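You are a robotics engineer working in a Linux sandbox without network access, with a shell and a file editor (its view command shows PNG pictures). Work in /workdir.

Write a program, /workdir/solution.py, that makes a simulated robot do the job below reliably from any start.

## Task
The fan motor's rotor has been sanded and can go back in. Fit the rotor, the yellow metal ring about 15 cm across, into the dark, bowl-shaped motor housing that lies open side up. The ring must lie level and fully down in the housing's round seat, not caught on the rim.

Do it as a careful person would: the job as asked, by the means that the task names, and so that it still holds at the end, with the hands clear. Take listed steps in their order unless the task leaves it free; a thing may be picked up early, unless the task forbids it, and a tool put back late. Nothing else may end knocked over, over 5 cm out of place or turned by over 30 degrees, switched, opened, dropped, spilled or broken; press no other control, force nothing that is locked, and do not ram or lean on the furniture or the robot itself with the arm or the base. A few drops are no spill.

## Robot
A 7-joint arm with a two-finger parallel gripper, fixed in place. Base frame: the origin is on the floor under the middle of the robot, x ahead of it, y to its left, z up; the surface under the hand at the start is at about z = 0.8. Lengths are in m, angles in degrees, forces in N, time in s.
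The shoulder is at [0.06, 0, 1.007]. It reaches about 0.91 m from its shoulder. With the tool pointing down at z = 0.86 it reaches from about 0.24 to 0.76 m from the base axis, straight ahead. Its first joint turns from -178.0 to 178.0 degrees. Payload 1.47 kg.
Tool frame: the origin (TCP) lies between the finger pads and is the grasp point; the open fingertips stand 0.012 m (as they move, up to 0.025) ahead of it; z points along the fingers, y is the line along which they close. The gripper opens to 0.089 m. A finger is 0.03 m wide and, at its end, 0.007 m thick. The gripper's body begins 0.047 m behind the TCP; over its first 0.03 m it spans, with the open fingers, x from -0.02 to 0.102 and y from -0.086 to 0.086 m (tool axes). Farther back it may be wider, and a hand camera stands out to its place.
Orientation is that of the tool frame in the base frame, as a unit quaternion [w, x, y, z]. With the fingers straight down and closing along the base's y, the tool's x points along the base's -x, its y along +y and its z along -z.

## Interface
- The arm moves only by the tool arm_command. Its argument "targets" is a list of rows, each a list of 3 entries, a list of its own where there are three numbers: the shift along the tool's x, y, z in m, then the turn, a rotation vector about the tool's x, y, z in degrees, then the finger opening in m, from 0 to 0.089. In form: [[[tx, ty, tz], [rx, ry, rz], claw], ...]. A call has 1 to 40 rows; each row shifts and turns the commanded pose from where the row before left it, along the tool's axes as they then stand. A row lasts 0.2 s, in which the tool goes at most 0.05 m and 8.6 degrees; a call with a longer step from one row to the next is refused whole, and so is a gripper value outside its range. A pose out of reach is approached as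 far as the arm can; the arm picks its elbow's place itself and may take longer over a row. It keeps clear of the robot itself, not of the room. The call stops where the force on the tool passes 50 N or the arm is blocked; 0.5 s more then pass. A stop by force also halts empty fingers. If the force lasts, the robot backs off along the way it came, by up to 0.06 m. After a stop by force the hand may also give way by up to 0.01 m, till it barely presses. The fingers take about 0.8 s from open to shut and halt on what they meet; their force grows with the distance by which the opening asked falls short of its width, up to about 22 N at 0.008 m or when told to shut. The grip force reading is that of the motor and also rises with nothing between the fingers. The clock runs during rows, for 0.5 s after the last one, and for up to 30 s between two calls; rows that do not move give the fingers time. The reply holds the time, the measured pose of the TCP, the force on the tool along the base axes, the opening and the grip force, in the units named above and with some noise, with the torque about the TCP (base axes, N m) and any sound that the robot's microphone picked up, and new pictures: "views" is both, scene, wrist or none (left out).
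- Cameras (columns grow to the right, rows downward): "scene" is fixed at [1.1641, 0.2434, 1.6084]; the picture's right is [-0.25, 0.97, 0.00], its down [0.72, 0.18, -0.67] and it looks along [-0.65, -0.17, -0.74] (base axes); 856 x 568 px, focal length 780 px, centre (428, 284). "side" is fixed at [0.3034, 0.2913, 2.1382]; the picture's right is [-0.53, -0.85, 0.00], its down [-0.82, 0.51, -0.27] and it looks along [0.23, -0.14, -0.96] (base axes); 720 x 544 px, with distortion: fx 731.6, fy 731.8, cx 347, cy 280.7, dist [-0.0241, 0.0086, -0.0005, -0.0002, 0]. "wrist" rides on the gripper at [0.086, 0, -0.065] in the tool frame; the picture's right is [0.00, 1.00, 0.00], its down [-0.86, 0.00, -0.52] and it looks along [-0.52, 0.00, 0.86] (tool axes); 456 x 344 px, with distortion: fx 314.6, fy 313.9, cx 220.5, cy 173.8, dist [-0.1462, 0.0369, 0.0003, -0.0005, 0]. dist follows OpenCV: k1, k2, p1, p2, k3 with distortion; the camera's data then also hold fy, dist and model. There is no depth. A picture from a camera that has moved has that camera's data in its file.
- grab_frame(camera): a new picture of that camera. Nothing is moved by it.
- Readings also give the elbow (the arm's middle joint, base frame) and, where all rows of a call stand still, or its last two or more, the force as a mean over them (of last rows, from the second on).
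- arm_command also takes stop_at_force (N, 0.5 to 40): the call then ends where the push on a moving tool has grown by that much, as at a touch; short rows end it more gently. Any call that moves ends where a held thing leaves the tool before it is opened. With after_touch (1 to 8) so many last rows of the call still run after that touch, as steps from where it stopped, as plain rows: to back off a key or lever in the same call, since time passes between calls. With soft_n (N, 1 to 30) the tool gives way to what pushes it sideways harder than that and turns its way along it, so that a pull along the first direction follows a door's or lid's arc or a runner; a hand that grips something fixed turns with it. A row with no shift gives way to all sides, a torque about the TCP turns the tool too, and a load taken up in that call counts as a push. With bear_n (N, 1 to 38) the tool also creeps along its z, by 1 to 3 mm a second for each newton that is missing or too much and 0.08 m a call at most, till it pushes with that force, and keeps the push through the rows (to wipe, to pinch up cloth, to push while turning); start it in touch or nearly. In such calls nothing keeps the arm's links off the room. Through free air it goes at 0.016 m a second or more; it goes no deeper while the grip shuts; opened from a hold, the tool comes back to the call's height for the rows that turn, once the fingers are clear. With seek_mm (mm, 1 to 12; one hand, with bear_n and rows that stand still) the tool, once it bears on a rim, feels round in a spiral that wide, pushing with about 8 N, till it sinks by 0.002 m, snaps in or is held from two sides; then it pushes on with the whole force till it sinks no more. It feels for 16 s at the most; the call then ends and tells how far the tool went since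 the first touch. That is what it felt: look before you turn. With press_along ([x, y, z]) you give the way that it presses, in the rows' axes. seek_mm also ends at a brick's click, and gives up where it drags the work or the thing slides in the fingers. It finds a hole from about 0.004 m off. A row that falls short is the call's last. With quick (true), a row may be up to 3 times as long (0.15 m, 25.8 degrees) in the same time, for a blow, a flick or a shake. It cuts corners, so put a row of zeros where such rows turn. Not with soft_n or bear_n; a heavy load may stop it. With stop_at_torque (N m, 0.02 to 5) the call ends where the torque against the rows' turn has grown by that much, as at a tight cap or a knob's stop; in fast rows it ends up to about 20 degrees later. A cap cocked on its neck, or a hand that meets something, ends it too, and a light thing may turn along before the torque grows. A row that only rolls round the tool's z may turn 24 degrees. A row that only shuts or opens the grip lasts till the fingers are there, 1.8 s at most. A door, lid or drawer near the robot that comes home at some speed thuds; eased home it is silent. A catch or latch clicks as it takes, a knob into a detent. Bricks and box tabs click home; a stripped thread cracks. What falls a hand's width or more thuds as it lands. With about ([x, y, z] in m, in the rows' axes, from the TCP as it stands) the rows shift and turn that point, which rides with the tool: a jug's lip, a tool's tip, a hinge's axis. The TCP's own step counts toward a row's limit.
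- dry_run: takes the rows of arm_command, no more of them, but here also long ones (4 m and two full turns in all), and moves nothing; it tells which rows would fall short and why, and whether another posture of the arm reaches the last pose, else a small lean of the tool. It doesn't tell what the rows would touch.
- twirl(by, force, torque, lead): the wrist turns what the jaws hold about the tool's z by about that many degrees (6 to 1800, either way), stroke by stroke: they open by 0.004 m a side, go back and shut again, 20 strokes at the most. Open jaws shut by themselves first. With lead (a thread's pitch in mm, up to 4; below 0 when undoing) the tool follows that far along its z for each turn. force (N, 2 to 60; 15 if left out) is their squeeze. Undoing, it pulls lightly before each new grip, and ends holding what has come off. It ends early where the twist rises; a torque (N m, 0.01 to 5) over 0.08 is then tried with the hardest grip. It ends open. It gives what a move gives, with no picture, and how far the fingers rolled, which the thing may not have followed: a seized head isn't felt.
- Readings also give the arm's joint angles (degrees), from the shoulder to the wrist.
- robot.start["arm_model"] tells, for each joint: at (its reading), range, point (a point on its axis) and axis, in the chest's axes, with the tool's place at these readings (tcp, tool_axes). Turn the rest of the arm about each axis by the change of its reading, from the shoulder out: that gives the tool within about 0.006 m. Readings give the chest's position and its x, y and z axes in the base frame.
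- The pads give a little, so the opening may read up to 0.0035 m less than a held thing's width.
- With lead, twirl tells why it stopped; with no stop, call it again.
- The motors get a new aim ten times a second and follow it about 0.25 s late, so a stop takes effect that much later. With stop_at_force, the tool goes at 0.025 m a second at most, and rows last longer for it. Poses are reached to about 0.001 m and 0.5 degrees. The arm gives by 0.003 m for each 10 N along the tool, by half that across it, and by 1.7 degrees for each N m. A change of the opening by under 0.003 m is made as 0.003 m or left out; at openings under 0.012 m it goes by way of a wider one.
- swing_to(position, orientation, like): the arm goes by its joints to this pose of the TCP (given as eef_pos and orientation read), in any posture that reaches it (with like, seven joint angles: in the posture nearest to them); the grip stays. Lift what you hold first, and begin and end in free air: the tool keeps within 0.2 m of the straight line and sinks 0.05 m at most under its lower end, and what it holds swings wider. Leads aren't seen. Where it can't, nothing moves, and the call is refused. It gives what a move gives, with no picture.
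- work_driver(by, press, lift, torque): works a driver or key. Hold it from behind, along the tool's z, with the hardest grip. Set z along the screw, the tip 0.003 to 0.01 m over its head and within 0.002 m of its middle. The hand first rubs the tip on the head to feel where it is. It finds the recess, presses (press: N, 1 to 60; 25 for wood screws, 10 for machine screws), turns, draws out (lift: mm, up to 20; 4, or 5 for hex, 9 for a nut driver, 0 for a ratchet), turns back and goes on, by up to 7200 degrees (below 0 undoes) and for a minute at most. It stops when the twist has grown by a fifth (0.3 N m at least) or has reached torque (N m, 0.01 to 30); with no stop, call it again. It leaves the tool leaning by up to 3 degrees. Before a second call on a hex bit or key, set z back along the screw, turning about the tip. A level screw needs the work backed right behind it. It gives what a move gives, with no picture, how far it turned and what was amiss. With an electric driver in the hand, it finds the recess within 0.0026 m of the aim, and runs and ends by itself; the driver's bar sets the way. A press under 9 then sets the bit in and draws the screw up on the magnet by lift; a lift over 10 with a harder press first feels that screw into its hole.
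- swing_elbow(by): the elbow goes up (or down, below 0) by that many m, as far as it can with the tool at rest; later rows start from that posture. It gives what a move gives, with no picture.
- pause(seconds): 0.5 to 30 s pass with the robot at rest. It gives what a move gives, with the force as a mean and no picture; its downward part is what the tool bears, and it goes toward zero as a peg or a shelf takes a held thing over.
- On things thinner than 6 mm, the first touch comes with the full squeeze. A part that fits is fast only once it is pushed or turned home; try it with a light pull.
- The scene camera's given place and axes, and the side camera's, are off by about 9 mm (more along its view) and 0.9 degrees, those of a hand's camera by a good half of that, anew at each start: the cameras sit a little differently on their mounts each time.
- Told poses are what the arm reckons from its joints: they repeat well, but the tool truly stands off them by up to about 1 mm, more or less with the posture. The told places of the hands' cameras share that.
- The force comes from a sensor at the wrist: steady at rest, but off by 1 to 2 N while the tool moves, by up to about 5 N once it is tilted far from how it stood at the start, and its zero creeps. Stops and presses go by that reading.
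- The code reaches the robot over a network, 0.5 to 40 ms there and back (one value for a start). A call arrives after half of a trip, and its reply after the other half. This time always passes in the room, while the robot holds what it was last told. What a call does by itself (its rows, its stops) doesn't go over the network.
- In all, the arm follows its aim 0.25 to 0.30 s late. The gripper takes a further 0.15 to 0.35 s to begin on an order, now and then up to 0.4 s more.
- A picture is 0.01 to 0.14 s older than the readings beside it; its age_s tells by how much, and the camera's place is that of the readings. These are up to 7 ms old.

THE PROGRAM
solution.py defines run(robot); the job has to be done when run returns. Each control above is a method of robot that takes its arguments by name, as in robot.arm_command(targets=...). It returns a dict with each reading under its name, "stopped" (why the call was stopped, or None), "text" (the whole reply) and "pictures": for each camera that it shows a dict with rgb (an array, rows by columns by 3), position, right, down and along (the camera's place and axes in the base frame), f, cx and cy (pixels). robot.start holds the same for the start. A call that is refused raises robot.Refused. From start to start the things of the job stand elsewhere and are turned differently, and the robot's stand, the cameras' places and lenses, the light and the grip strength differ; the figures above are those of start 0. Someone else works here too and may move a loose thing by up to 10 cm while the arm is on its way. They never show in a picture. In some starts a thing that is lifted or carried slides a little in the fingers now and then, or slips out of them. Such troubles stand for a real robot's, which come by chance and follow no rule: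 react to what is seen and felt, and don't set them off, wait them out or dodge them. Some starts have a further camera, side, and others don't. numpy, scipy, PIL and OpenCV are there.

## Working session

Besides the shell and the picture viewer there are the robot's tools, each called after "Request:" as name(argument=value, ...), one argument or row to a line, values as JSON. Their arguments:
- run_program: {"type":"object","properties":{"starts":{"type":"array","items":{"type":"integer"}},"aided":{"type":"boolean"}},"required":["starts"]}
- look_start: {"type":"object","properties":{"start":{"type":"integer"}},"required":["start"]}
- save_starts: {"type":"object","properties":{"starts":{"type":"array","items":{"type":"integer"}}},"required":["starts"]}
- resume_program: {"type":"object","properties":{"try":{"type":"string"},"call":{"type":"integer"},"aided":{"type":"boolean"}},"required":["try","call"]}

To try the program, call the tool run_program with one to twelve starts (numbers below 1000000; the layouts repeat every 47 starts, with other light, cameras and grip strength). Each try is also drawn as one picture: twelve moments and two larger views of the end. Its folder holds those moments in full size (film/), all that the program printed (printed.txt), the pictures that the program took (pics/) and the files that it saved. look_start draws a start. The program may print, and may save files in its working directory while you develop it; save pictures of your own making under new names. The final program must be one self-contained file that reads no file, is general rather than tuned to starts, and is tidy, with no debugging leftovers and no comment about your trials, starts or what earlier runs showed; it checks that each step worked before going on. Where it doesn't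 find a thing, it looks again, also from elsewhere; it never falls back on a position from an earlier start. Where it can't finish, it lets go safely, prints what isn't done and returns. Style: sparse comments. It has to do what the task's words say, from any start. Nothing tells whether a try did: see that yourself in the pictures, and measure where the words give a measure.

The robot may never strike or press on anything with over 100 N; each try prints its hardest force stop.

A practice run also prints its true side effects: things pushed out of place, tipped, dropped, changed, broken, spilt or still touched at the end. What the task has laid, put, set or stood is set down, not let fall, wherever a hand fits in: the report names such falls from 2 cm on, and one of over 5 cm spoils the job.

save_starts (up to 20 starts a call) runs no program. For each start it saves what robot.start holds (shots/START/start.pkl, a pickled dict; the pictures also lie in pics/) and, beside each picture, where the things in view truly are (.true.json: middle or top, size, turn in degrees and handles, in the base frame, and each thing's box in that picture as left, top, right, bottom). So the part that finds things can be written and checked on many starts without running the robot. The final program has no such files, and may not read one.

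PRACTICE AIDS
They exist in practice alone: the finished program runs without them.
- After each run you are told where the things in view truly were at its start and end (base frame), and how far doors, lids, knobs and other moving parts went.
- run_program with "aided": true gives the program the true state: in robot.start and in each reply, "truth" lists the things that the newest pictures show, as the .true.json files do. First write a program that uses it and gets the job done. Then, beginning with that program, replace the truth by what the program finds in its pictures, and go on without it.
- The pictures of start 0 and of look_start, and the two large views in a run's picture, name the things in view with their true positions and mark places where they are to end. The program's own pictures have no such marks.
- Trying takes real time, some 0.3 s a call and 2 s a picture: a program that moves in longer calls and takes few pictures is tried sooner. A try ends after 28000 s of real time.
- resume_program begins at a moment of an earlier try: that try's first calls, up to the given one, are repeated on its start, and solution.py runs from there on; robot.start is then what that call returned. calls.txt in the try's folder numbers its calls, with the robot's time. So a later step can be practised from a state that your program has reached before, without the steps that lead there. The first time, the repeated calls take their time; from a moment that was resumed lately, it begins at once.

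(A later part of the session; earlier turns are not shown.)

```bash
cd /workdir && cat parts/x_trace.py parts/x_drop.py parts/x_push.py show.sh build.sh; ls runs | tail -20; cat shots/0/pics/*scene*.true.json 2>/dev/null | head -80; ls shots/0 shots/0/pics
```

```text
_run = run
QUIET = True
def run(robot):
    import sys, time, functools, pickle
    out = open('out.txt', 'w', buffering=1)
    np.set_printoptions(suppress=True, precision=4, linewidth=200)
    def fmt(x):
        if isinstance(x, Ring): return f'Ring({x.centre} t{tilt(x.normal):.1f})'
        if isinstance(x, (tuple, list)): return '(' + ' '.join(fmt(y) for y in x) + ')'
        if isinstance(x, np.ndarray): return str(x) if x.ndim == 1 else f'lean{tilt(-x[:, 2]):.1f}'
        if isinstance(x, (float, np.floating)): return f'{x:.3f}'
        if isinstance(x, (View, Job, Scout, Arm)): return '.'
        return str(x)
    S = {}
    def wrapf(f, args=False):
        def g(*a, **k):
            t = time.process_time()
            if args: print('>', f.__name__, fmt(a[1:]), file=out)
            try: r = f(*a, **k)
            except Setback as e:
                print('!', f.__name__, e, file=out); raise
            if not args: print('  ', f.__name__, fmt(r), f'{time.process_time() - t:.1f}s', file=out)
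            return r
        return g
    G = globals()
    for n in ('search_housing', 'search_hub', 'search_post', 'measure_ring', 'fit_ring', 'calibrate'): G[n] = wrapf(G[n])
    Job.choose_grasp = wrapf(Job.choose_grasp)
    for n in ('pick', 'bring', 'cross', 'insert', 'let_go'): setattr(Job, n, wrapf(getattr(Job, n), True))
    Scout.look_at = wrapf(Scout.look_at, True)
    class P:
        n = 0
        def __getattr__(s, name):
            f = getattr(robot, name)
            if name not in ('arm_command', 'pause', 'swing_to', 'grab_frame'): return f
            def g(**k):
                r = f(**k); P.n += 1
                if name == 'grab_frame':
                    T = {t['name']: t for t in r.get('truth') or []}
                    print(P.n, 'pic', k['camera'], *[(T[n]['centre'], T[n].get('tilt')) for n in ('rotor ring', 'dark motor housing') if n in T], file=out)
                else: print(P.n, name[:3], r['time'], r['eef_pos'], 'F', r['ft_force'], 'T', r['ft_torque'], 'w', r['gripper_width'], 'J3', round(r['joint angles'][2]), r['stopped'] or '', file=out)
                return r
            return g
    if QUIET: sys.stdout = out
    _run(P())


def run(robot):
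    job = Job(robot); arm = job.arm
    rng = np.random.default_rng(int(abs(robot.start['eef_pos'][0]) * 1e4))
    drops = sorted(np.r_[rng.uniform(0.08, 0.17, 1), rng.uniform(0.02, 0.035, 1), rng.uniform(0.003, 0.01, 1)])
    log = open('drop.txt', 'w', buffering=1)
    def truth(tag):
        T = {t['name']: t for t in robot.grab_frame(camera='side')['truth']}
        T.update({t['name']: t for t in robot.grab_frame(camera='wrist')['truth']})
        r, h = T.get('rotor ring'), T.get('dark motor housing')
        if r and h:
            d = np.array(r['centre']) - h['centre']; o = arm.outward(np.array(h['centre']))
            print(tag, 'off %.0f %.0f' % (-1e3 * d @ o, 1e3 * d @ np.cross(UP, o)), 'z', r['foot_top_z'], 't', r['tilt'], 'H', h['centre'], h['tilt'], h['yaw'], file=log)
    cross = job.cross
    def drop():
        if not drops: return cross()
        job.housing_known = False
        arm.line(*job.pose_for(*job.here(), max(job.CROSS_Z, arm.pose()[0][2] - TIP + 0.005), 6), speed=0.035)
        truth('  lifted w%.1f' % (arm.width() * 1e3)); job.check_hold(7); d = drops.pop()
        arm.travel(arm.stance(*job.pose_for(*job.short_of_housing(d), job.CROSS_Z, 1 + 5 * d / 0.16)), 0.07, 'housing')
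        job.scout.ring_hint, arm.held = job.holding().centre, None
        arm.grip(0.026); arm.rise(0.05); truth('drop %.0f' % (d * 1e3)); raise Setback('drop')
    job.cross = drop
    fails = 0
    while fails < 12:
        try:
            if job.attempt(): truth('done'); return
        except (Setback, robot.Refused) as e:
            if str(e) != 'drop': fails += 1; print('  ', e, file=log)
        job.let_go()

def tr(r,name='rotor ring'):
    for t in r.get('truth') or []:
        if t['name']==name: return t
def run(robot):
    j=Job(robot); a=j.arm
    def pic():
        r=robot.grab_frame(camera='wrist'); t,h=tr(r),tr(r,'dark motor housing'); p,R=a.pose()
        print(t['centre'],t['tilt'],t['foot_top_z'],h['centre'],h['tilt'],np.round((p+R@[0,0,TIP])[2],4),a.state['ft_force'],a.width())
        return np.array(t['centre']),np.array(h['centre'])
    C,H=pic(); w=unit((H-C)*[1,1,0]); a.grip(0.026)
    R=np.c_[np.cross(UP,-w),-w,-UP]@turn([np.radians(-8),0,0])
    def at(r,z): return (C-r*w)*[1,1,0]+z*UP-R@[0,0,TIP],R
    a.travel(a.stance(*at(0.068,0.88))); print(a.line(*at(0.068,0.843),speed=0.008,touch=3)); pic(); a.grip(0); pic()
    p,R=a.pose(); c=p+R@[-0.015,0.01,TIP]
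    for ang in (-6,-12,-18,-24):
        Q=turn(np.radians(-ang)*R[:,1]); a.line(c+Q@(p-c)-0.0005*UP,Q@R,speed=0.015); pic()
    a.line(p+0.009*UP,R,speed=0.03); pic()
    R=np.c_[np.cross(UP,-w),-w,-UP]@turn([np.radians(3),0,0])
    a.line(*at(0.068,0.864),speed=0.03); pic()
    a.line(*at(0.062,0.864),speed=0.01); pic()
    a.line(*at(0.062,0.855),speed=0.01); pic()
    a.grip(0.03); a.rise(0.05); pic()
#!/bin/sh
grep -v -E '^[0-9]+ (pau|swi)|search_housing|  fit_ring|w 0.08' $1/out.txt | sed -e 's/stopped in row \([0-9]*\): /S\1 /' -e 's/, / /g' -e 's/\b0\././g' | cut -c1-125
#!/bin/sh
cd /workdir; cat parts/[a-g]_*.py $@ > solution.py; python3 -m pyflakes solution.py 2>/dev/null; python3 -c "import solution"
006_start9
007_start0
007_start1
007_start2
009_start0
009_start1
009_start2
010_start2
011_start2
012_start2
013_start2
014_start0
014_start15
014_start3
014_start6
015_start26
015_start4
015_start5
015_start7
015_start73
{"time_s": 0.0, "things": [{"name": "rotor ring", "centre": [0.787, -0.049, 0.815], "size": [0.15, 0.15, 0.024], "yaw": 90.0, "tilt": 0, "foot_top_z": [0.803, 0.827], "box": [194, 416, 331, 543]}, {"name": "rotor seat of the housing", "top": [0.576, 0.338, 0.828], "size": [0.153, 0.153], "yaw": 90.0}, {"name": "steel pipe stand", "centre": [0.576, 0.025, 0.953], "size": [0.074, 0.073, 0.3], "yaw": 90.0, "tilt": 0, "foot_top_z": [0.803, 1.103], "handles": [[0.576, 0.025, 0.953]], "box": [347, 157, 412, 375]}, {"name": "dark motor housing", "centre": [0.576, 0.338, 0.827], "size": [0.2, 0.196, 0.055], "yaw": 90.0, "tilt": 0, "foot_top_z": [0.8, 0.855], "box": [550, 315, 724, 462]}, {"name": "old ball bearing", "centre": [0.576, 0.338, 0.816], "size": [0.032, 0.03, 0.01], "yaw": 90.0, "tilt": 0, "foot_top_z": [0.811, 0.821], "box": [617, 386, 644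, 407]}, {"name": "red nozzle cap", "centre": [0.726, 0.285, 0.939], "size": [0.026, 0.026, 0.07], "yaw": 90.0, "tilt": 0, "foot_top_z": [0.904, 0.974], "box": [567, 417, 596, 468]}, {"name": "tan oil bottle", "centre": [0.726, 0.285, 0.859], "size": [0.037, 0.037, 0.118], "yaw": 90.0, "tilt": 0, "foot_top_z": [0.8, 0.918], "box": [551, 450, 596, 520]}]}shots/0:
pics
start.pkl

shots/0/pics:
000_scene.json
000_scene.png
000_scene.true.json
000_side.json
000_side.png
000_side.true.json
000_wrist.json
000_wrist.png
000_wrist.true.json
```

View /workdir/start0/pics/000_scene.png

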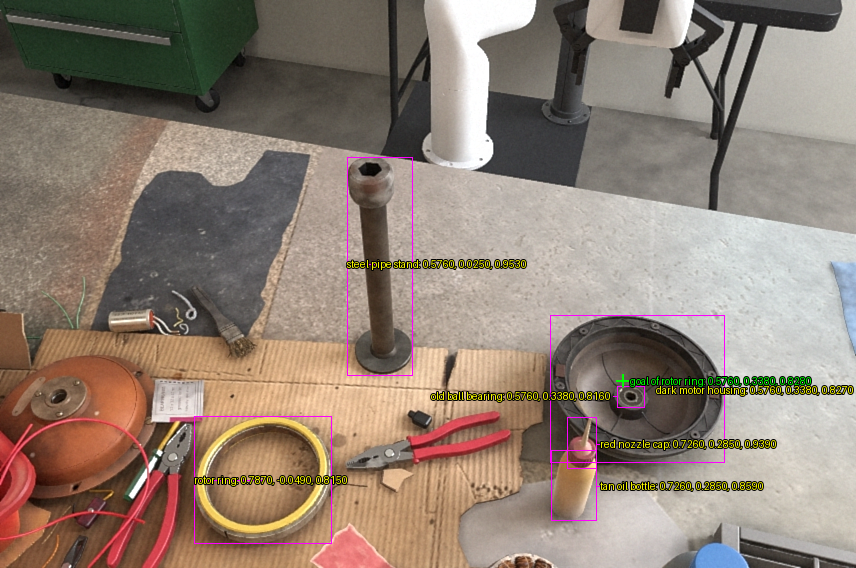

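```bash
cd /workdir && ./build.sh parts/x_trace.py
```

```text
(no output)
```

Request:
run_program(
  starts=[100,101,102,103,104,105,167,214],
)

```text
start 100: the program ran to its end; ended at 278 s after 167 calls; force stops 0; side effects: none; picture: runs/016_start100/film.png
truly, at the start (base frame, m): rotor ring middle [0.787, -0.049, 0.815], turned 90.0 degrees; rotor seat of the housing top [0.576, 0.338, 0.828], turned 90.0 degrees; steel pipe stand middle [0.576, 0.025, 0.953], turned 90.0 degrees; dark motor housing middle [0.576, 0.338, 0.827], turned 90.0 degrees; old ball bearing middle [0.576, 0.338, 0.816], turned 90.0 degrees; red nozzle cap middle [0.726, 0.285, 0.939], turned 90.0 degrees; black taped joint middle [0.665, 0.097, 0.809], turned 75.0 degrees; red combination pliers middle [0.693, 0.117, 0.81], turned -58.0 degrees; tan oil bottle middle [0.726, 0.285, 0.859], turned 90.0 degrees; jaw of the red combination pliers middle [0.699, 0.134, 0.81], turned to -0.0 degrees (shut 0.0, open 32.0)
truly, at the end (base frame, m): rotor ring middle [0.577, 0.338, 0.84], turned 109.0 degrees; rotor seat of the housing top [0.577, 0.338, 0.828], turned 90.0 degrees; red nozzle cap middle [0.726, 0.285, 0.939], turned 90.0 degrees; dark motor housing middle [0.577, 0.338, 0.827], turned 90.0 degrees; old ball bearing middle [0.577, 0.338, 0.816], turned 90.0 degrees; tan oil bottle middle [0.726, 0.285, 0.859], turned 90.0 degrees; blue bottle cap middle [0.886, 0.385, 1.052], turned 90.0 degrees; black stator lead middle [0.845, 0.265, 0.856]; jaw of the red combination pliers middle [0.699, 0.134, 0.81], turned to 0.0 degrees (shut 0.0, open 32.0); red combination pliers middle [0.693, 0.117, 0.81], turned -58.0 degrees;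 steel pipe stand middle [0.576, 0.025, 0.953], turned 90.0 degrees; dark grey water bottle middle [0.886, 0.385, 0.929], turned 90.0 degrees; black taped joint middle [0.665, 0.097, 0.809], turned 75.0 degrees; white terminal link middle [0.831, 0.377, 0.801], turned 65.0 degrees; wound stator middle [0.873, 0.283, 0.872], turned 76.0 degrees; torn cardboard scrap middle [0.748, 0.094, 0.805], turned 90.0 degrees
truly, parts that move: jaw of the red combination pliers turns from 0 (shut) to 32 (open) degrees: -0 at the start, -0 to -0 on the way, 0 at the end; jaw of the old red pliers turns from 0 (shut) to 32 (open) degrees: 0 at the start, 0 to 0.2 on the way, 0.2 at the end

start 101: the program ran to its end; ended at 147 s after 83 calls; force stops 0; side effects: none; picture: runs/016_start101/film.png
truly, at the start (base frame, m): rotor ring middle [0.051, -0.787, 0.815], turned 0.0 degrees; rotor seat of the housing top [0.438, -0.576, 0.828], turned 0.0 degrees; steel pipe stand middle [0.125, -0.576, 0.953], turned 0.0 degrees; dark motor housing middle [0.438, -0.576, 0.827], turned 0.0 degrees; old ball bearing middle [0.438, -0.576, 0.816], turned 0.0 degrees; red nozzle cap middle [0.385, -0.726, 0.939], turned 0.0 degrees
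truly, at the end (base frame, m): rotor ring middle [0.438, -0.577, 0.84], turned 11.0 degrees; rotor seat of the housing top [0.438, -0.577, 0.828], turned 0.0 degrees; red nozzle cap middle [0.385, -0.726, 0.939], turned 0.0 degrees; dark motor housing middle [0.438, -0.577, 0.827], turned 0.0 degrees; old ball bearing middle [0.438, -0.577, 0.816], turned 0.0 degrees; tan oil bottle middle [0.385, -0.726, 0.859], turned 0.0 degrees; steel pipe stand middle [0.125, -0.576, 0.953], turned 0.0 degrees; jaw of the red combination pliers middle [0.234, -0.699, 0.81], turned to 0.0 degrees (shut 0.0, open 32.0); red combination pliers middle [0.216, -0.693, 0.81], turned -148.0 degrees; black taped joint middle [0.197, -0.665, 0.809], turned -15.0 degrees; black stator lead middle [0.365, -0.845, 0.856]; blue bottle cap middle [0.485, -0.887, 1.052], turned 0.0 degrees; white wire curl middle [0.204, -0.681, 0.804], turned 0.0 degrees; dark grey water bottle middle [0.485, -0.887, 0.929], turned 0.0 degrees; small brass nut middle [0.458, -0.826, 0.802], turned 10.0 degrees; white terminal link middle [0.476, -0.831, 0.801], turned -25.0 degrees
truly, parts that move: jaw of the red combination pliers turns from 0 (shut) to 32 (open) degrees: -0 at the start, -0 to -0 on the way, 0 at the end; jaw of the old red pliers turns from 0 (shut) to 32 (open) degrees: 0 at the start, 0 to 0 on the way, 0 at the end

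start 102: the program ran to its end; ended at 119 s after 65 calls; force stops 0; side effects: none; picture: runs/016_start102/film.png
truly, at the start (base frame, m): rotor ring middle [0.001, -0.787, 0.815], turned 0.0 degrees; rotor seat of the housing top [0.388, -0.576, 0.828], turned 0.0 degrees; steel pipe stand middle [0.075, -0.576, 0.953], turned 0.0 degrees; old dusting brush middle [-0.155, -0.58, 0.806], turned -38.0 degrees; black taped joint middle [0.147, -0.665, 0.809], turned -15.0 degrees; knotted cable stub middle [-0.215, -0.568, 0.804], turned 0.0 degrees; red combination pliers middle [0.166, -0.693, 0.81], turned -148.0 degrees; yellow wire offcut middle [-0.212, -0.59, 0.801], turned 0.0 degrees; capacitor lead middle [-0.218, -0.61, 0.806]; jaw of the red combination pliers middle [0.184, -0.699, 0.81], turned to -0.0 degrees (shut 0.0, open 32.0)
truly, at the end (base frame, m): rotor ring middle [0.388, -0.578, 0.84], turned 7.0 degrees; rotor seat of the housing top [0.388, -0.577, 0.828], turned 0.0 degrees; red nozzle cap middle [0.335, -0.726, 0.939], turned 0.0 degrees; dark motor housing middle [0.388, -0.577, 0.827], turned 0.0 degrees; old ball bearing middle [0.388, -0.577, 0.816], turned 0.0 degrees; tan oil bottle middle [0.335, -0.726, 0.859], turned 0.0 degrees; jaw of the red combination pliers middle [0.184, -0.699, 0.81], turned to 0.0 degrees (shut 0.0, open 32.0); steel pipe stand middle [0.075, -0.576, 0.953], turned 0.0 degrees; red combination pliers middle [0.166, -0.693, 0.81], turned -148.0 degrees; black stator lead middle [0.315, -0.845, 0.856]; blue bottle cap middle [0.435, -0.887, 1.052], turned 0.0 degrees; black taped joint middle [0.147, -0.665, 0.809], turned -15.0 degrees; dark grey water bottle middle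 [0.435, -0.887, 0.929], turned 0.0 degrees; white terminal link middle [0.426, -0.831, 0.801], turned -25.0 degrees; wound stator middle [0.333, -0.873, 0.872], turned -14.0 degrees; torn cardboard scrap middle [0.144, -0.748, 0.805], turned 0.0 degrees
truly, parts that move: jaw of the red combination pliers turns from 0 (shut) to 32 (open) degrees: -0 at the start, -0 to -0 on the way, 0 at the end; jaw of the old red pliers turns from 0 (shut) to 32 (open) degrees: 0 at the start, 0 to 0 on the way, 0 at the end

start 103: the program ran to its end; ended at 117 s after 64 calls; force stops 0; side effects: none; picture: runs/016_start103/film.png
truly, at the start (base frame, m): rotor ring middle [0.787, -0.049, 0.815], turned 90.0 degrees; rotor seat of the housing top [0.576, 0.338, 0.828], turned 90.0 degrees; steel pipe stand middle [0.576, 0.025, 0.953], turned 90.0 degrees; old dusting brush middle [0.58, -0.205, 0.806], turned 52.0 degrees; knotted cable stub middle [0.568, -0.265, 0.804], turned 90.0 degrees; tangled white offcut middle [0.605, -0.246, 0.801], turned 90.0 degrees; yellow wire offcut middle [0.59, -0.262, 0.801], turned 90.0 degrees; capacitor lead middle [0.61, -0.268, 0.806]; capacitor lead middle [0.617, -0.265, 0.805]; black taped joint middle [0.665, 0.097, 0.809], turned 75.0 degrees; old silver capacitor middle [0.619, -0.31, 0.813], turned 21.0 degrees; white wire curl middle [0.681, 0.104, 0.804], turned 90.0 degrees; red combination pliers middle [0.693, 0.117, 0.81], turned -58.0 degrees; torn foil wrapper middle [0.716, -0.191, 0.813], its own corners [[0.757, -0.204, 0.82], [0.733, -0.153, 0.806], [0.676, -0.18, 0.804], [0.7, -0.231, 0.816]], 100% lying open; jaw of the red combination pliers middle [0.699, 0.134, 0.81],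 turned to -0.0 degrees (shut 0.0, open 32.0)
truly, at the end (base frame, m): rotor ring middle [0.576, 0.34, 0.84], turned 93.0 degrees; rotor seat of the housing top [0.576, 0.338, 0.828], turned 90.0 degrees; red nozzle cap middle [0.726, 0.285, 0.939], turned 90.0 degrees; dark motor housing middle [0.576, 0.338, 0.827], turned 90.0 degrees; old ball bearing middle [0.576, 0.338, 0.816], turned 90.0 degrees; tan oil bottle middle [0.726, 0.285, 0.859], turned 90.0 degrees; blue bottle cap middle [0.886, 0.385, 1.052], turned 90.0 degrees; black stator lead middle [0.845, 0.265, 0.856]; jaw of the red combination pliers middle [0.699, 0.134, 0.81], turned to 0.0 degrees (shut 0.0, open 32.0); red combination pliers middle [0.693, 0.117, 0.81], turned -58.0 degrees; steel pipe stand middle [0.575, 0.025, 0.953], turned 90.0 degrees; dark grey water bottle middle [0.886, 0.385, 0.929], turned 90.0 degrees; black taped joint middle [0.665, 0.097, 0.809], turned 75.0 degrees; small brass nut middle [0.826, 0.358, 0.802], turned 100.0 degrees; white wire curl middle [0.681, 0.104, 0.804], turned 90.0 degrees; white terminal link middle [0.831, 0.377, 0.801], turned 65.0 degrees
truly, parts that move: jaw of the red combination pliers turns from 0 (shut) to 32 (open) degrees: -0 at the start, -0 to -0 on the way, 0 at the end; jaw of the old red pliers turns from 0 (shut) to 32 (open) degrees: 0 at the start, 0 to 0 on the way, 0 at the end

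start 104: the program ran to its end; ended at 115 s after 64 calls; force stops 0; side effects: none; picture: runs/016_start104/film.png
truly, at the start (base frame, m): rotor ring middle [0.051, -0.787, 0.815], turned 0.0 degrees; rotor seat of the housing top [0.438, -0.576, 0.828], turned 0.0 degrees; steel pipe stand middle [0.125, -0.576, 0.953], turned 0.0 degrees; old dusting brush middle [-0.105, -0.58, 0.806], turned -38.0 degrees; black taped joint middle [0.197, -0.665, 0.809], turned -15.0 degrees; white wire curl middle [0.204, -0.681, 0.804], turned 0.0 degrees; red combination pliers middle [0.216, -0.693, 0.81], turned -148.0 degrees; jaw of the red combination pliers middle [0.234, -0.699, 0.81], turned to -0.0 degrees (shut 0.0, open 32.0); knotted cable stub middle [-0.165, -0.568, 0.804], turned 0.0 degrees; yellow wire offcut middle [-0.162, -0.59, 0.801], turned 0.0 degrees; capacitor lead middle [-0.168, -0.61, 0.806]; capacitor lead middle [-0.165, -0.617, 0.805]; torn cardboard scrap middle [0.194, -0.748, 0.805], turned 0.0 degrees; torn foil wrapper middle [-0.092, -0.716, 0.813], its own corners [[-0.104, -0.757, 0.82], [-0.053, -0.733, 0.806], [-0.08, -0.676, 0.804], [-0.131, -0.7, 0.816]], 100% lying open; red nozzle cap middle [0.385, -0.726, 0.939], turned 0.0 degrees
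truly, at the end (base frame, m): rotor ring middle [0.439, -0.577, 0.84], turned 11.0 degrees; rotor seat of the housing top [0.438, -0.577, 0.828], turned 0.0 degrees; red nozzle cap middle [0.385, -0.726, 0.939], turned 0.0 degrees; dark motor housing middle [0.438, -0.577, 0.827], turned 0.0 degrees; old ball bearing middle [0.438, -0.577, 0.816], turned 0.0 degrees; tan oil bottle middle [0.385, -0.726, 0.859], turned 0.0 degrees; steel pipe stand middle [0.125, -0.576, 0.953], turned 0.0 degrees; jaw of the red combination pliers middle [0.234, -0.699, 0.81], turned to -0.0 degrees (shut 0.0, open 32.0); red combination pliers middle [0.216, -0.693, 0.81], turned -148.0 degrees; blue bottle cap middle [0.485, -0.887, 1.052], turned 0.0 degrees; black stator lead middle [0.365, -0.845, 0.856]; black taped joint middle [0.197, -0.665, 0.809], turned -15.0 degrees; white wire curl middle [0.204, -0.681, 0.804], turned 0.0 degrees; dark grey water bottle middle [0.485, -0.887, 0.929], turned 0.0 degrees; small brass nut middle [0.458, -0.826, 0.802], turned 10.0 degrees; white terminal link middle [0.476, -0.831, 0.801], turned -25.0 degrees
truly, parts that move: jaw of the red combination pliers turns from 0 (shut) to 32 (open) degrees: -0 at the start, -0 to -0 on the way, -0 at the end; jaw of the old red pliers turns from 0 (shut) to 32 (open) degrees: 0 at the start, 0 to 0 on the way, 0 at the end

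start 105: the program ran to its end; ended at 201 s after 122 calls; force stops 0; side effects: none; picture: runs/016_start105/film.png
truly, at the start (base frame, m): rotor ring middle [0.001, -0.787, 0.815], turned 0.0 degrees; rotor seat of the housing top [0.388, -0.576, 0.828], turned 0.0 degrees; steel pipe stand middle [0.075, -0.576, 0.953], turned 0.0 degrees
truly, at the end (base frame, m): rotor ring middle [0.388, -0.577, 0.84], turned -18.0 degrees; rotor seat of the housing top [0.388, -0.577, 0.828], turned 0.0 degrees; red nozzle cap middle [0.335, -0.726, 0.939], turned 0.0 degrees; dark motor housing middle [0.388, -0.577, 0.827], turned 0.0 degrees; old ball bearing middle [0.388, -0.577, 0.816], turned 0.0 degrees; tan oil bottle middle [0.335, -0.726, 0.859], turned 0.0 degrees; steel pipe stand middle [0.075, -0.576, 0.953], turned 0.0 degrees; jaw of the red combination pliers middle [0.184, -0.699, 0.81], turned to 0.0 degrees (shut 0.0, open 32.0); red combination pliers middle [0.166, -0.693, 0.81], turned -148.0 degrees; blue bottle cap middle [0.435, -0.887, 1.052], turned 0.0 degrees; black stator lead middle [0.315, -0.845, 0.856]; black taped joint middle [0.147, -0.665, 0.809], turned -15.0 degrees; white wire curl middle [0.154, -0.681, 0.804], turned 0.0 degrees; dark grey water bottle middle [0.435, -0.887, 0.929], turned 0.0 degrees; small brass nut middle [0.408, -0.826, 0.802], turned 10.0 degrees; white terminal link middle [0.426, -0.831, 0.801], turned -25.0 degrees
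truly, parts that move: jaw of the red combination pliers turns from 0 (shut) to 32 (open) degrees: -0 at the start, -0 to -0 on the way, 0 at the end; jaw of the old red pliers turns from 0 (shut) to 32 (open) degrees: 0 at the start, 0 to 0 on the way, 0 at the end

start 167: the program ran to its end; ended at 120 s after 64 calls; force stops 0; side effects: none; picture: runs/016_start167/film.png
truly, at the start (base frame, m): rotor ring middle [0.201, -0.787, 0.815], turned 0.0 degrees; rotor seat of the housing top [0.588, -0.576, 0.828], turned 0.0 degrees; steel pipe stand middle [0.275, -0.576, 0.953], turned 0.0 degrees
truly, at the end (base frame, m): rotor ring middle [0.587, -0.577, 0.84], turned 17.0 degrees; rotor seat of the housing top [0.587, -0.576, 0.828], turned 0.0 degrees; red nozzle cap middle [0.535, -0.726, 0.939], turned 0.0 degrees; dark motor housing middle [0.587, -0.576, 0.827], turned 0.0 degrees; old ball bearing middle [0.587, -0.576, 0.816], turned 0.0 degrees; tan oil bottle middle [0.535, -0.726, 0.859], turned 0.0 degrees; steel pipe stand middle [0.275, -0.576, 0.953], turned 0.0 degrees; red combination pliers middle [0.366, -0.693, 0.81], turned -148.0 degrees; jaw of the red combination pliers middle [0.384, -0.699, 0.81], turned to 0.0 degrees (shut 0.0, open 32.0); black taped joint middle [0.347, -0.665, 0.809], turned -15.0 degrees; white wire curl middle [0.354, -0.681, 0.804], turned 0.0 degrees; black stator lead middle [0.515, -0.845, 0.856]; blue bottle cap middle [0.635, -0.887, 1.052], turned 0.0 degrees; torn cardboard scrap middle [0.344, -0.748, 0.805], turned 0.0 degrees; small brass nut middle [0.608, -0.826, 0.802], turned 10.0 degrees; dark grey water bottle middle [0.635, -0.887, 0.929], turned 0.0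 degrees
truly, parts that move: jaw of the red combination pliers turns from 0 (shut) to 32 (open) degrees: -0 at the start, -0 to -0 on the way, 0 at the end; jaw of the old red pliers turns from 0 (shut) to 32 (open) degrees: 0 at the start, 0 to 0 on the way, 0 at the end

start 214: the program ran to its end; ended at 1648 s after 1094 calls; force stops 0; side effects: none; picture: runs/016_start214/film.png
truly, at the start (base frame, m): rotor ring middle [0.201, -0.787, 0.815], turned 0.0 degrees; rotor seat of the housing top [0.588, -0.576, 0.828], turned 0.0 degrees; steel pipe stand middle [0.275, -0.576, 0.953], turned 0.0 degrees; dark motor housing middle [0.588, -0.576, 0.827], turned 0.0 degrees; old ball bearing middle [0.588, -0.576, 0.816], turned 0.0 degrees
truly, at the end (base frame, m): rotor ring middle [0.562, -0.577, 0.849], turned 20.0 degrees; rotor seat of the housing top [0.573, -0.572, 0.828], turned 1.0 degrees
truly, parts that move: jaw of the red combination pliers turns from 0 (shut) to 32 (open) degrees: -0 at the start, -0 to -0 on the way, -0 at the end; jaw of the old red pliers turns from 0 (shut) to 32 (open) degrees: 0 at the start, 0 to 0 on the way, 0 at the end
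```

```bash
cd /workdir; for s in 100 101 105 214; do echo == $s; grep -E 'Trying|On the way|Not done|rotor lies' runs/016_start$s/out.txt | uniq -c; done; ./show.sh runs/016_start214 | sed -n 25,150p
```

```text
== 100
      1 Trying again: the ring slid in the fingers.
      1 Trying again: the ring slipped out of the fingers.
      1 Trying again: the ring slid in the fingers.
      1 Trying again: the ring is no longer where it was seen.
      2 Trying again: the ring slipped out of the fingers.
      1 The rotor lies level and fully down in the housing's seat.
== 101
      1 Trying again: the ring slid in the fingers.
      1 The rotor lies level and fully down in the housing's seat.
== 105
      3 Trying again: the ring slid in the fingers.
      1 The rotor lies level and fully down in the housing's seat.
== 214
      1 Trying again: the fingers did not close on the ring's core.
      1 Trying again: the ring is caught in the housing and has to be propped up.
     27 Trying again: the ring was not found.
      1 Not done: the rotor was not seen lying in the housing's seat.
   choose_grasp ([ .173  -.7259  .8221] lean4.0 .005) .2s
28 arm 54.7 [.1601 -.7421 1.0103] F [-.1 .4 -.1] T [-.07 -.02 .0] w .0304 J3 2 
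29 arm 56.8 [.1717 -.7254 .8674] F [-.2 .4 -.2] T [-.09 -.02 -.01] w .0304 J3 -1 
31 pic wrist
   calibrate [-.0025  .      .007  -.0136  .0063 -.0023] 2.0s
32 arm 61.5 [.1713 -.7257 .8593] F [.1 .1 -.4] T [-.03 .01 -.01] w .0304 J3 -1 
33 arm 64.1 [.1706 -.7254 .8361] F [.2 .0 -.2] T [-.02 .03 -.01] w .0304 J3 -1 
34 arm 66.8 [.1701 -.7261 .8298] F [-.1 .2 .5] T [-.01 -.01 .0] w .0304 J3 -1 S11 the force on the tool changed by as much as
35 arm 68.2 [.1704 -.725 .8301] F [.8 -2.5 .4] T [.19 .09 -.01] w .0156 J3 -1 
> bring ()
36 arm 70.1 [.1702 -.7236 .8627] F [.2 .3 -6.3] T [.34 .2 -.02] w .0152 J3 -1 
37 arm 73.2 [.1115 -.6193 .8632] F [.2 .4 -6.1] T [.3 .16 .0] w .0152 J3 -4 
38 arm 75.8 [.0917 -.5007 .863] F [-.2 .3 -6.0] T [.33 .09 .0] w .0152 J3 -8 
39 arm 78.3 [.1503 -.3968 .8635] F [.3 -.3 -5.9] T [.4 .18 -.01] w .0152 J3 -4 
40 arm 80.9 [.2505 -.3533 .8647] F [-.1 .3 -6.2] T [.3 .2 -.01] w .0152 J3 8 
41 arm 83.6 [.3705 -.3457 .8645] F [-.4 .6 -6.4] T [.2 .27 -.01] w .0152 J3 14 
> cross ()
42 arm 86.1 [.3706 -.3452 .8967] F [-.2 .3 -6.1] T [.25 .25 .0] w .0152 J3 14 
43 arm 88.1 [.4136 -.3931 .896] F [.3 .1 -6.4] T [.26 .3 -.02] w .0152 J3 13 
44 arm 89.4 [.4307 -.4107 .8964] F [-.2 .4 -6.0] T [.25 .25 .0] w .0152 J3 12 
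45 arm 92.0 [.5009 -.489 .8966] F [-.1 .4 -6.0] T [.23 .25 -.01] w .0152 J3 13 
46 arm 94.8 [.5386 -.5312 .8963] F [.1 .2 -6.2] T [.27 .27 .0] w .0152 J3 11 
> insert ()
48 pic wrist
   search_hub ([ .5851 -.5792  .855 ] .725) .2s
49 arm 97.0 [.5391 -.5275 .8923] F [-.1 .3 -6.2] T [.25 .25 .0] w .0152 J3 11 
50 arm 97.9 [.5391 -.5287 .8871] F [-.1 .2 -6.0] T [.26 .26 .0] w .0152 J3 11 
51 arm 99.9 [.5419 -.5297 .8862] F [-.1 .3 -6.0] T [.26 .25 -.01] w .0152 J3 11 
52 arm 102.5 [.541 -.5317 .8756] F [.2 .4 -6.2] T [.23 .24 -.01] w .0152 J3 11 
53 arm 103.8 [.5419 -.5317 .877] F [-.1 1.3 -4.8] T [.14 .13 .0] w .0161 J3 10 
> let_go ()
54 arm 105.0 [.5422 -.533 .8792] F [.7 -.4 2.5] T [-.05 .04 .01] w .0297 J3 10 
55 arm 106.8 [.5418 -.5307 .9166] F [.1 .2 -.1] T [-.03 .01 .0] w .0297 J3 10 
56 arm 108.8 [.5331 -.5219 .9464] F [.1 .4 -.5] T [-.07 .0 .0] w .0297 J3 10 
> look_at ([ .5851 -.5792  .855 ])
57 arm 111.1 [.5332 -.5588 1.0178] F [-.1 .3 -.1] T [-.06 -.01 -.01] w .0297 J3 14 
60 pic wrist
   search_hub ([ .5842 -.5765  .855 ] .679) .4s
> look_at ([ .5868 -.5826  .8564])
63 pic wrist
   measure_ring (Ring([ .5827 -.5811  .8454] t6.7) .817) .3s
> pick (Ring([ .5827 -.5811  .8454] t6.7) .)
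   choose_grasp ([ .5207 -.6077  .863 ] lean12.7 .019) .3s
65 arm 120.1 [.535 -.5626 1.0188] F [.0 .2 -.1] T [-.04 .0 -.01] w .0299 J3 -1 
66 arm 123.4 [.5215 -.6017 .9074] F [-.3 .4 -.3] T [-.07 -.05 .0] w .0299 J3 3 
68 pic wrist
69 arm 126.2 [.5233 -.6037 .8943] F [-.4 .7 .0] T [-.12 -.06 .0] w .0299 J3 3 
70 arm 127.6 [.5226 -.6048 .8866] F [-.1 .1 -.2] T [-.03 -.02 .0] w .0299 J3 3 
71 arm 129.7 [.523 -.6054 .8819] F [-.1 .4 .8] T [-.07 .01 .01] w .0304 J3 3 S8 the force on the tool changed by as much as w
72 arm 131.1 [.5232 -.6051 .8825] F [.9 .2 1.3] T [-.06 -.01 .03] w .0131 J3 3 
! pick the fingers did not close on the ring's core
Trying again: the fingers did not close on the ring's core.
> let_go ()
73 arm 132.3 [.5224 -.605 .8818] F [-.1 .6 .1] T [-.08 .01 .0] w .0299 J3 2 
74 arm 134.0 [.5204 -.597 .921] F [-.2 .2 -.3] T [-.04 -.03 .0] w .0299 J3 2 
75 arm 135.0 [.5163 -.5909 .9482] F [.1 .2 -.6] T [-.05 .01 -.01] w .0299 J3 2 
> look_at ([ .5827 -.5811  .8454])
76 arm 138.4 [.5303 -.5617 1.011] F [.0 .4 .0] T [-.06 -.01 -.02] w .0299 J3 -3 
79 pic wrist
   measure_ring (Ring([ .5825 -.5812  .845 ] t6.7) .750) .3s
> pick (Ring([ .5825 -.5812  .845 ] t6.7) .)
   choose_grasp ([ .5233 -.6124  .863 ] lean14.1 .018) .2s
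80 arm 143.1 [.5304 -.5618 1.0112] F [.0 .3 -.2] T [-.05 -.02 -.02] w .0299 J3 -3 
81 arm 146.7 [.5242 -.6067 .9082] F [-.3 .0 .3] T [.01 -.04 .01] w .0299 J3 2 
83 pic wrist
84 arm 149.5 [.5245 -.6077 .8939] F [.1 .4 -.2] T [-.06 .0 .0] w .0299 J3 2 
85 arm 150.9 [.5259 -.6092 .8866] F [.5 .5 -.7] T [-.1 .03 .0] w .0299 J3 1 
86 arm 153.2 [.5253 -.6095 .8814] F [-.1 .5 .3] T [-.05 .02 -.01] w .0299 J3 1 S9 the force on the tool changed by as much as
87 arm 154.5 [.5252 -.6097 .8825] F [-.1 -.9 1.7] T [-.07 -.04 -.24] w .0145 J3 1 
! pick the ring is caught in the housing and has to be propped up
Trying again: the ring is caught in the housing and has to be propped up.
> let_go ()
88 arm 156.7 [.519 -.6076 .9084] F [.5 .1 -2.3] T [-.1 .0 -.09] w .0076 J3 -4 
89 arm 158.1 [.5191 -.6075 .9094] F [.0 .3 -.3] T [-.06 .01 .01] w .0299 J3 -4 
90 arm 159.6 [.5213 -.5934 .9466] F [.2 .7 -.5] T [-.12 .03 -.01] w .0299 J3 -4 
91 arm 160.7 [.5214 -.5938 .9475] F [.2 .6 .1] T [-.07 .03 -.01] w .0299 J3 -4 
> look_at ([ .5842 -.5765  .855 ])
92 arm 164.5 [.5324 -.5561 1.0168] F [.1 .2 -.3] T [-.04 .0 -.01] w .0299 J3 -6 
95 pic wrist
   search_hub ([ .5737 -.5742  .855 ] .694) .3s
> look_at ([ .5737 -.5868  .8588])
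98 pic wrist
   measure_ring (Ring([ .5471 -.5808  .8594] t13.3) .233) 1.0s
99 pic scene
100 pic side
102 pic wrist
> look_at ([ .506 -.616  .812])
105 pic wrist
   measure_ring (Ring([ .5613 -.5779  .846 ] t17.7) .458) 1.1s
> look_at ([ .5613 -.5779  .846 ])
108 pic wrist
   measure_ring (Ring([ .546  -.5926  .8651] t13.5) .225) 1.0s
110 pic scene
111 pic side
113 pic wrist
115 pic scene
116 pic side
118 pic wrist
120 pic scene
121 pic side
123 pic wrist
125 pic scene
126 pic side
128 pic wrist
130 pic scene
131 pic side
133 pic wrist
Trying again: the ring was not found.
> let_go ()
> look_at ([ .5737 -.5868  .8588])
136 pic wrist
   measure_ring (Ring([ .5461 -.5927  .8663] t13.9) .250) 1.0s
137 pic scene
138 pic side
140 pic wrist
142 pic scene
143 pic side
145 pic wrist
> look_at ([ .506 -.619  .812])
148 pic wrist
   measure_ring (Ring([ .568  -.5757  .8375] t16.1) .458) 1.2s
> look_at ([ .568  -.5757  .8375])
151 pic wrist
   measure_ring (Ring([ .5508 -.5913  .8589] t14.2) .250) 1.3s
153 pic scene
154 pic side
```

```bash
cd /workdir && ls runs/016_start214/pics | head -60; head -20 runs/016_start214/calls.txt
```

```text
000_scene.json
000_scene.png
000_side.json
000_side.png
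000_wrist.json
000_wrist.png
001_scene.json
001_scene.png
002_side.json
002_side.png
006_scene.json
006_scene.png
010_wrist.json
010_wrist.png
014_wrist.json
014_wrist.png
018_wrist.json
018_wrist.png
022_wrist.json
022_wrist.png
026_wrist.json
026_wrist.png
029_wrist.json
029_wrist.png
035_wrist.json
035_wrist.png
040_wrist.json
040_wrist.png
063_wrist.json
063_wrist.png
078_wrist.json
078_wrist.png
081_wrist.json
081_wrist.png
087_wrist.json
087_wrist.png
1000_side.json
1000_side.png
1002_wrist.json
1002_wrist.png
1004_scene.json
1004_scene.png
1005_side.json
1005_side.png
1007_wrist.json
1007_wrist.png
1009_scene.json
1009_scene.png
100_wrist.json
100_wrist.png
1010_side.json
1010_side.png
1012_wrist.json
1012_wrist.png
1015_wrist.json
1015_wrist.png
1016_scene.json
1016_scene.png
1017_side.json
1017_side.png
1 0.1 s grab_frame
2 0.1 s grab_frame
3 5.2 s arm_command
4 7.4 s swing_to
5 7.4 s grab_frame
6 12.9 s arm_command
7 13.9 s pause
8 13.9 s grab_frame
9 17.7 s arm_command
10 18.7 s pause
11 18.7 s grab_frame
12 23.4 s arm_command
13 24.4 s pause
14 24.4 s grab_frame
15 30.1 s arm_command
16 31.1 s pause
17 31.1 s grab_frame
18 35.2 s arm_command
19 36.3 s pause
20 36.3 s grab_frame
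```

View /workdir/runs/016_start214/film.png

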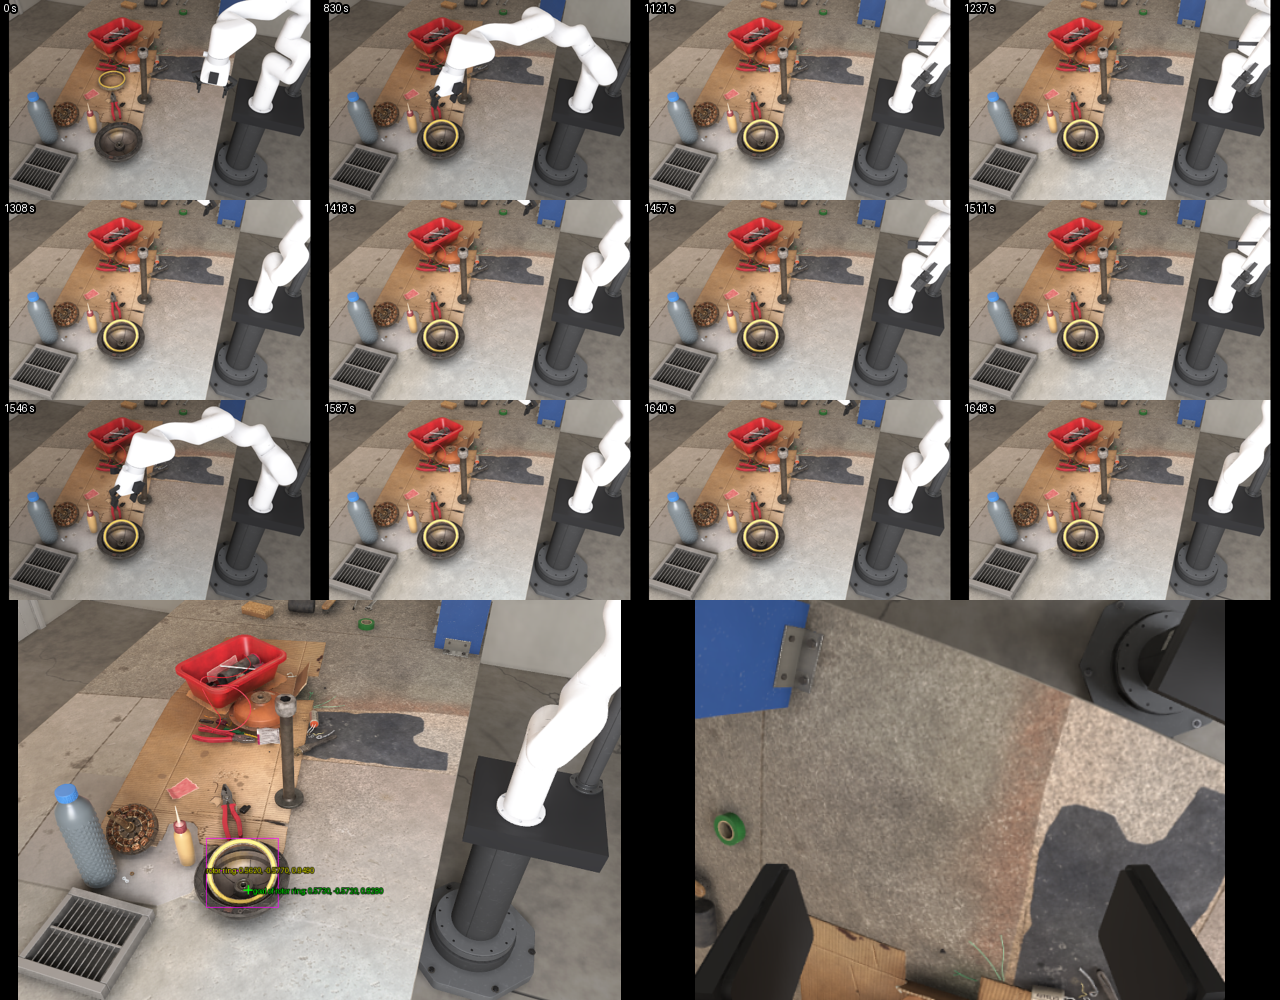

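```bash
cd /workdir && ls runs/016_start214/pics | grep wrist.png | sort -n | head -24 | tr '\n' ' '; ./show.sh runs/016_start214 | sed -n 1,25p; python3 - <<'E'
import cv2,numpy as np,glob,re
fs=sorted(glob.glob('runs/016_start214/pics/*_wrist.png'),key=lambda f:int(f.split('/')[-1].split('_')[0]))[1:19]
ims=[cv2.putText(cv2.imread(f),f.split('/')[-1][:4],(5,20),0,0.7,(0,255,0),2) for f in fs]
ims=[ims[i] for i in (0,1,2,3,4,5,6,7,8,9,10,11,12,16,17,15)]
cv2.imwrite('/tmp/m.png',np.vstack([np.hstack(ims[i:i+4]) for i in range(0,16,4)]))
E
```

```text
000_wrist.png 010_wrist.png 014_wrist.png 018_wrist.png 022_wrist.png 026_wrist.png 029_wrist.png 035_wrist.png 040_wrist.png 063_wrist.png 078_wrist.png 081_wrist.png 087_wrist.png 100_wrist.png 105_wrist.png 119_wrist.png 123_wrist.png 127_wrist.png 130_wrist.png 134_wrist.png 139_wrist.png 144_wrist.png 149_wrist.png 155_wrist.png 1 pic scene
2 pic side
5 pic scene
   search_post ([ .255 -.59   .8  ] .828) .8s
   search_post ([ .255 -.59   .8  ] .828) .6s
> look_at ([ .572 -.598  .855])
8 pic wrist
   search_hub ([ .5844 -.5826  .855 ] .661) .2s
> look_at ([ .5844 -.5826  .855 ] .250 130 (0 0))
11 pic wrist
> look_at ([ .5844 -.5826  .855 ] .330 40 (10 -20))
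14 pic wrist
> look_at ([ .5844 -.5826  .855 ] .250 -70 (0 0))
17 pic wrist
> look_at ([ .255 -.59   .88 ] .350 -70 (0 -20))
20 pic wrist
> look_at ([ .255 -.59   .88 ] .350 -130 (0 -15))
23 pic wrist
   calibrate [-.0042  .      .0126 -.0128  .0172 -.0291] 1.6s
   search_post ([ .277 -.578  .8  ] .704) .2s
> look_at ([ .209 -.79   .812])
27 pic wrist
   measure_ring (Ring([ .2023 -.7891  .8092] t0.1) 1.000) .3s
> pick (Ring([ .2023 -.7891  .8092] t0.1) .)
   choose_grasp ([ .173  -.7259  .8221] lean4.0 .005) .2s
```

View /tmp/m.png

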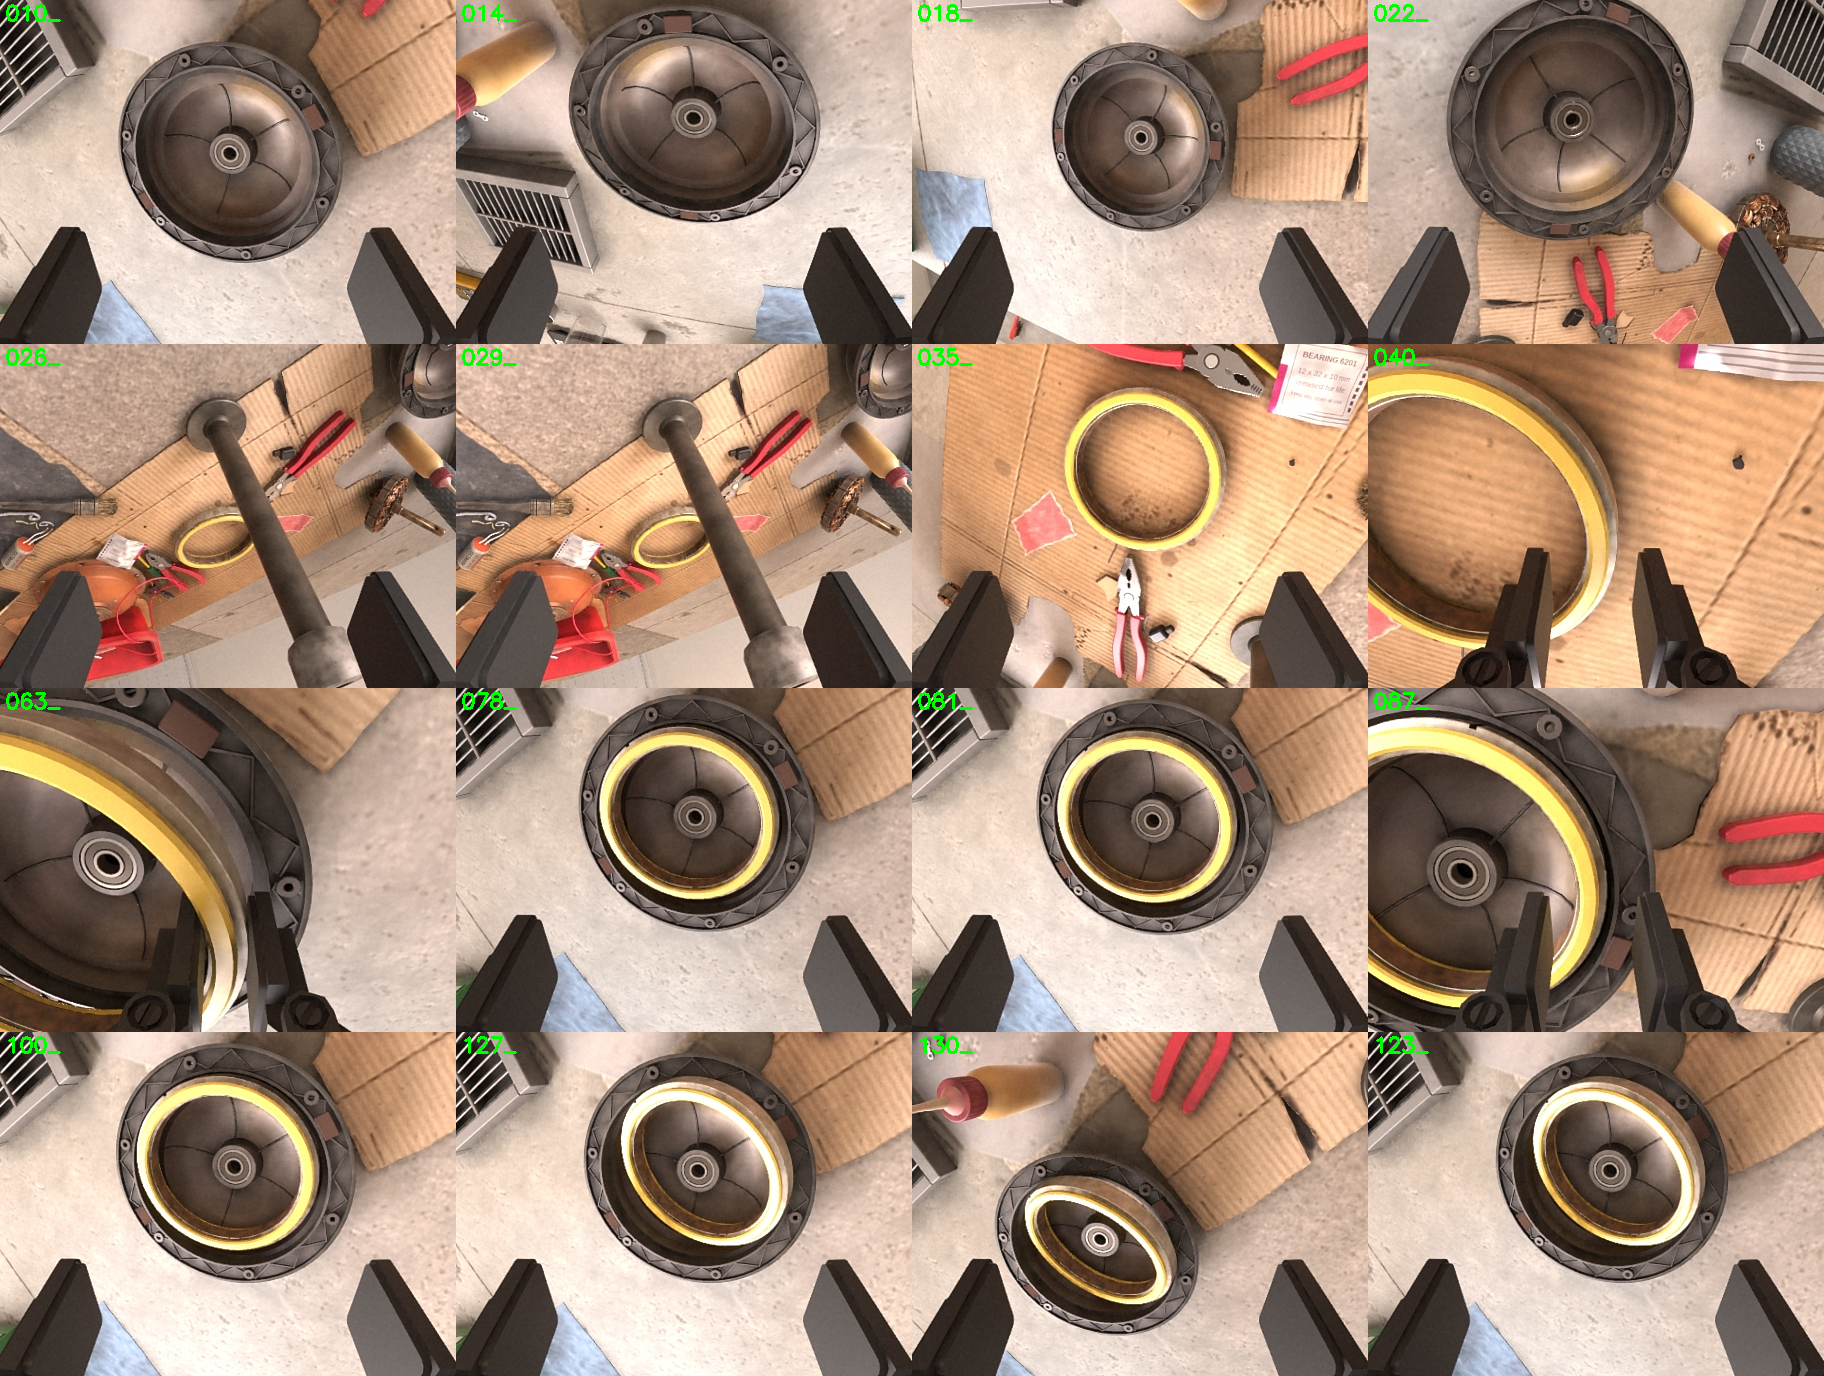

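```bash
cd /workdir && ls; ls runs | tr '\n' ' '; cat runs/016_start214/pics/063_wrist.json; nproc; ls runs/016_start214; head -5 runs/016_start214/printed.txt
```

```text
build.sh
lib0.py
lst.py
mont.py
parts
pics
runs
shots
show.sh
solution.py
start0
t_b2.py
t_b3.py
t_b4.py
t_ba.py
t_body.py
t_coarse.py
t_fit.py
003_start0 004_start0 005_start0 005_start9 006_start12 006_start15 006_start18 006_start21 006_start24 006_start27 006_start3 006_start30 006_start6 006_start9 007_start0 007_start1 007_start2 009_start0 009_start1 009_start2 010_start2 011_start2 012_start2 013_start2 014_start0 014_start15 014_start3 014_start6 015_start26 015_start4 015_start5 015_start7 015_start73 016_start100 016_start101 016_start102 016_start103 016_start104 016_start105 016_start167 016_start214 {"position": [0.4725, -0.5852, 0.9624], "right": [-0.665, 0.7438, -0.0675], "down": [0.6237, 0.6027, 0.4979], "along": [0.4109, 0.2889, -0.8647], "f": 314.6, "cx": 220.5, "cy": 173.8, "fy": 313.9, "dist": [-0.1462, 0.0369, 0.0003, -0.0005, 0], "model": "radial", "age_s": 0.025}2
calls.txt
film
film.png
out.txt
pics
printed.txt
solution.py
```

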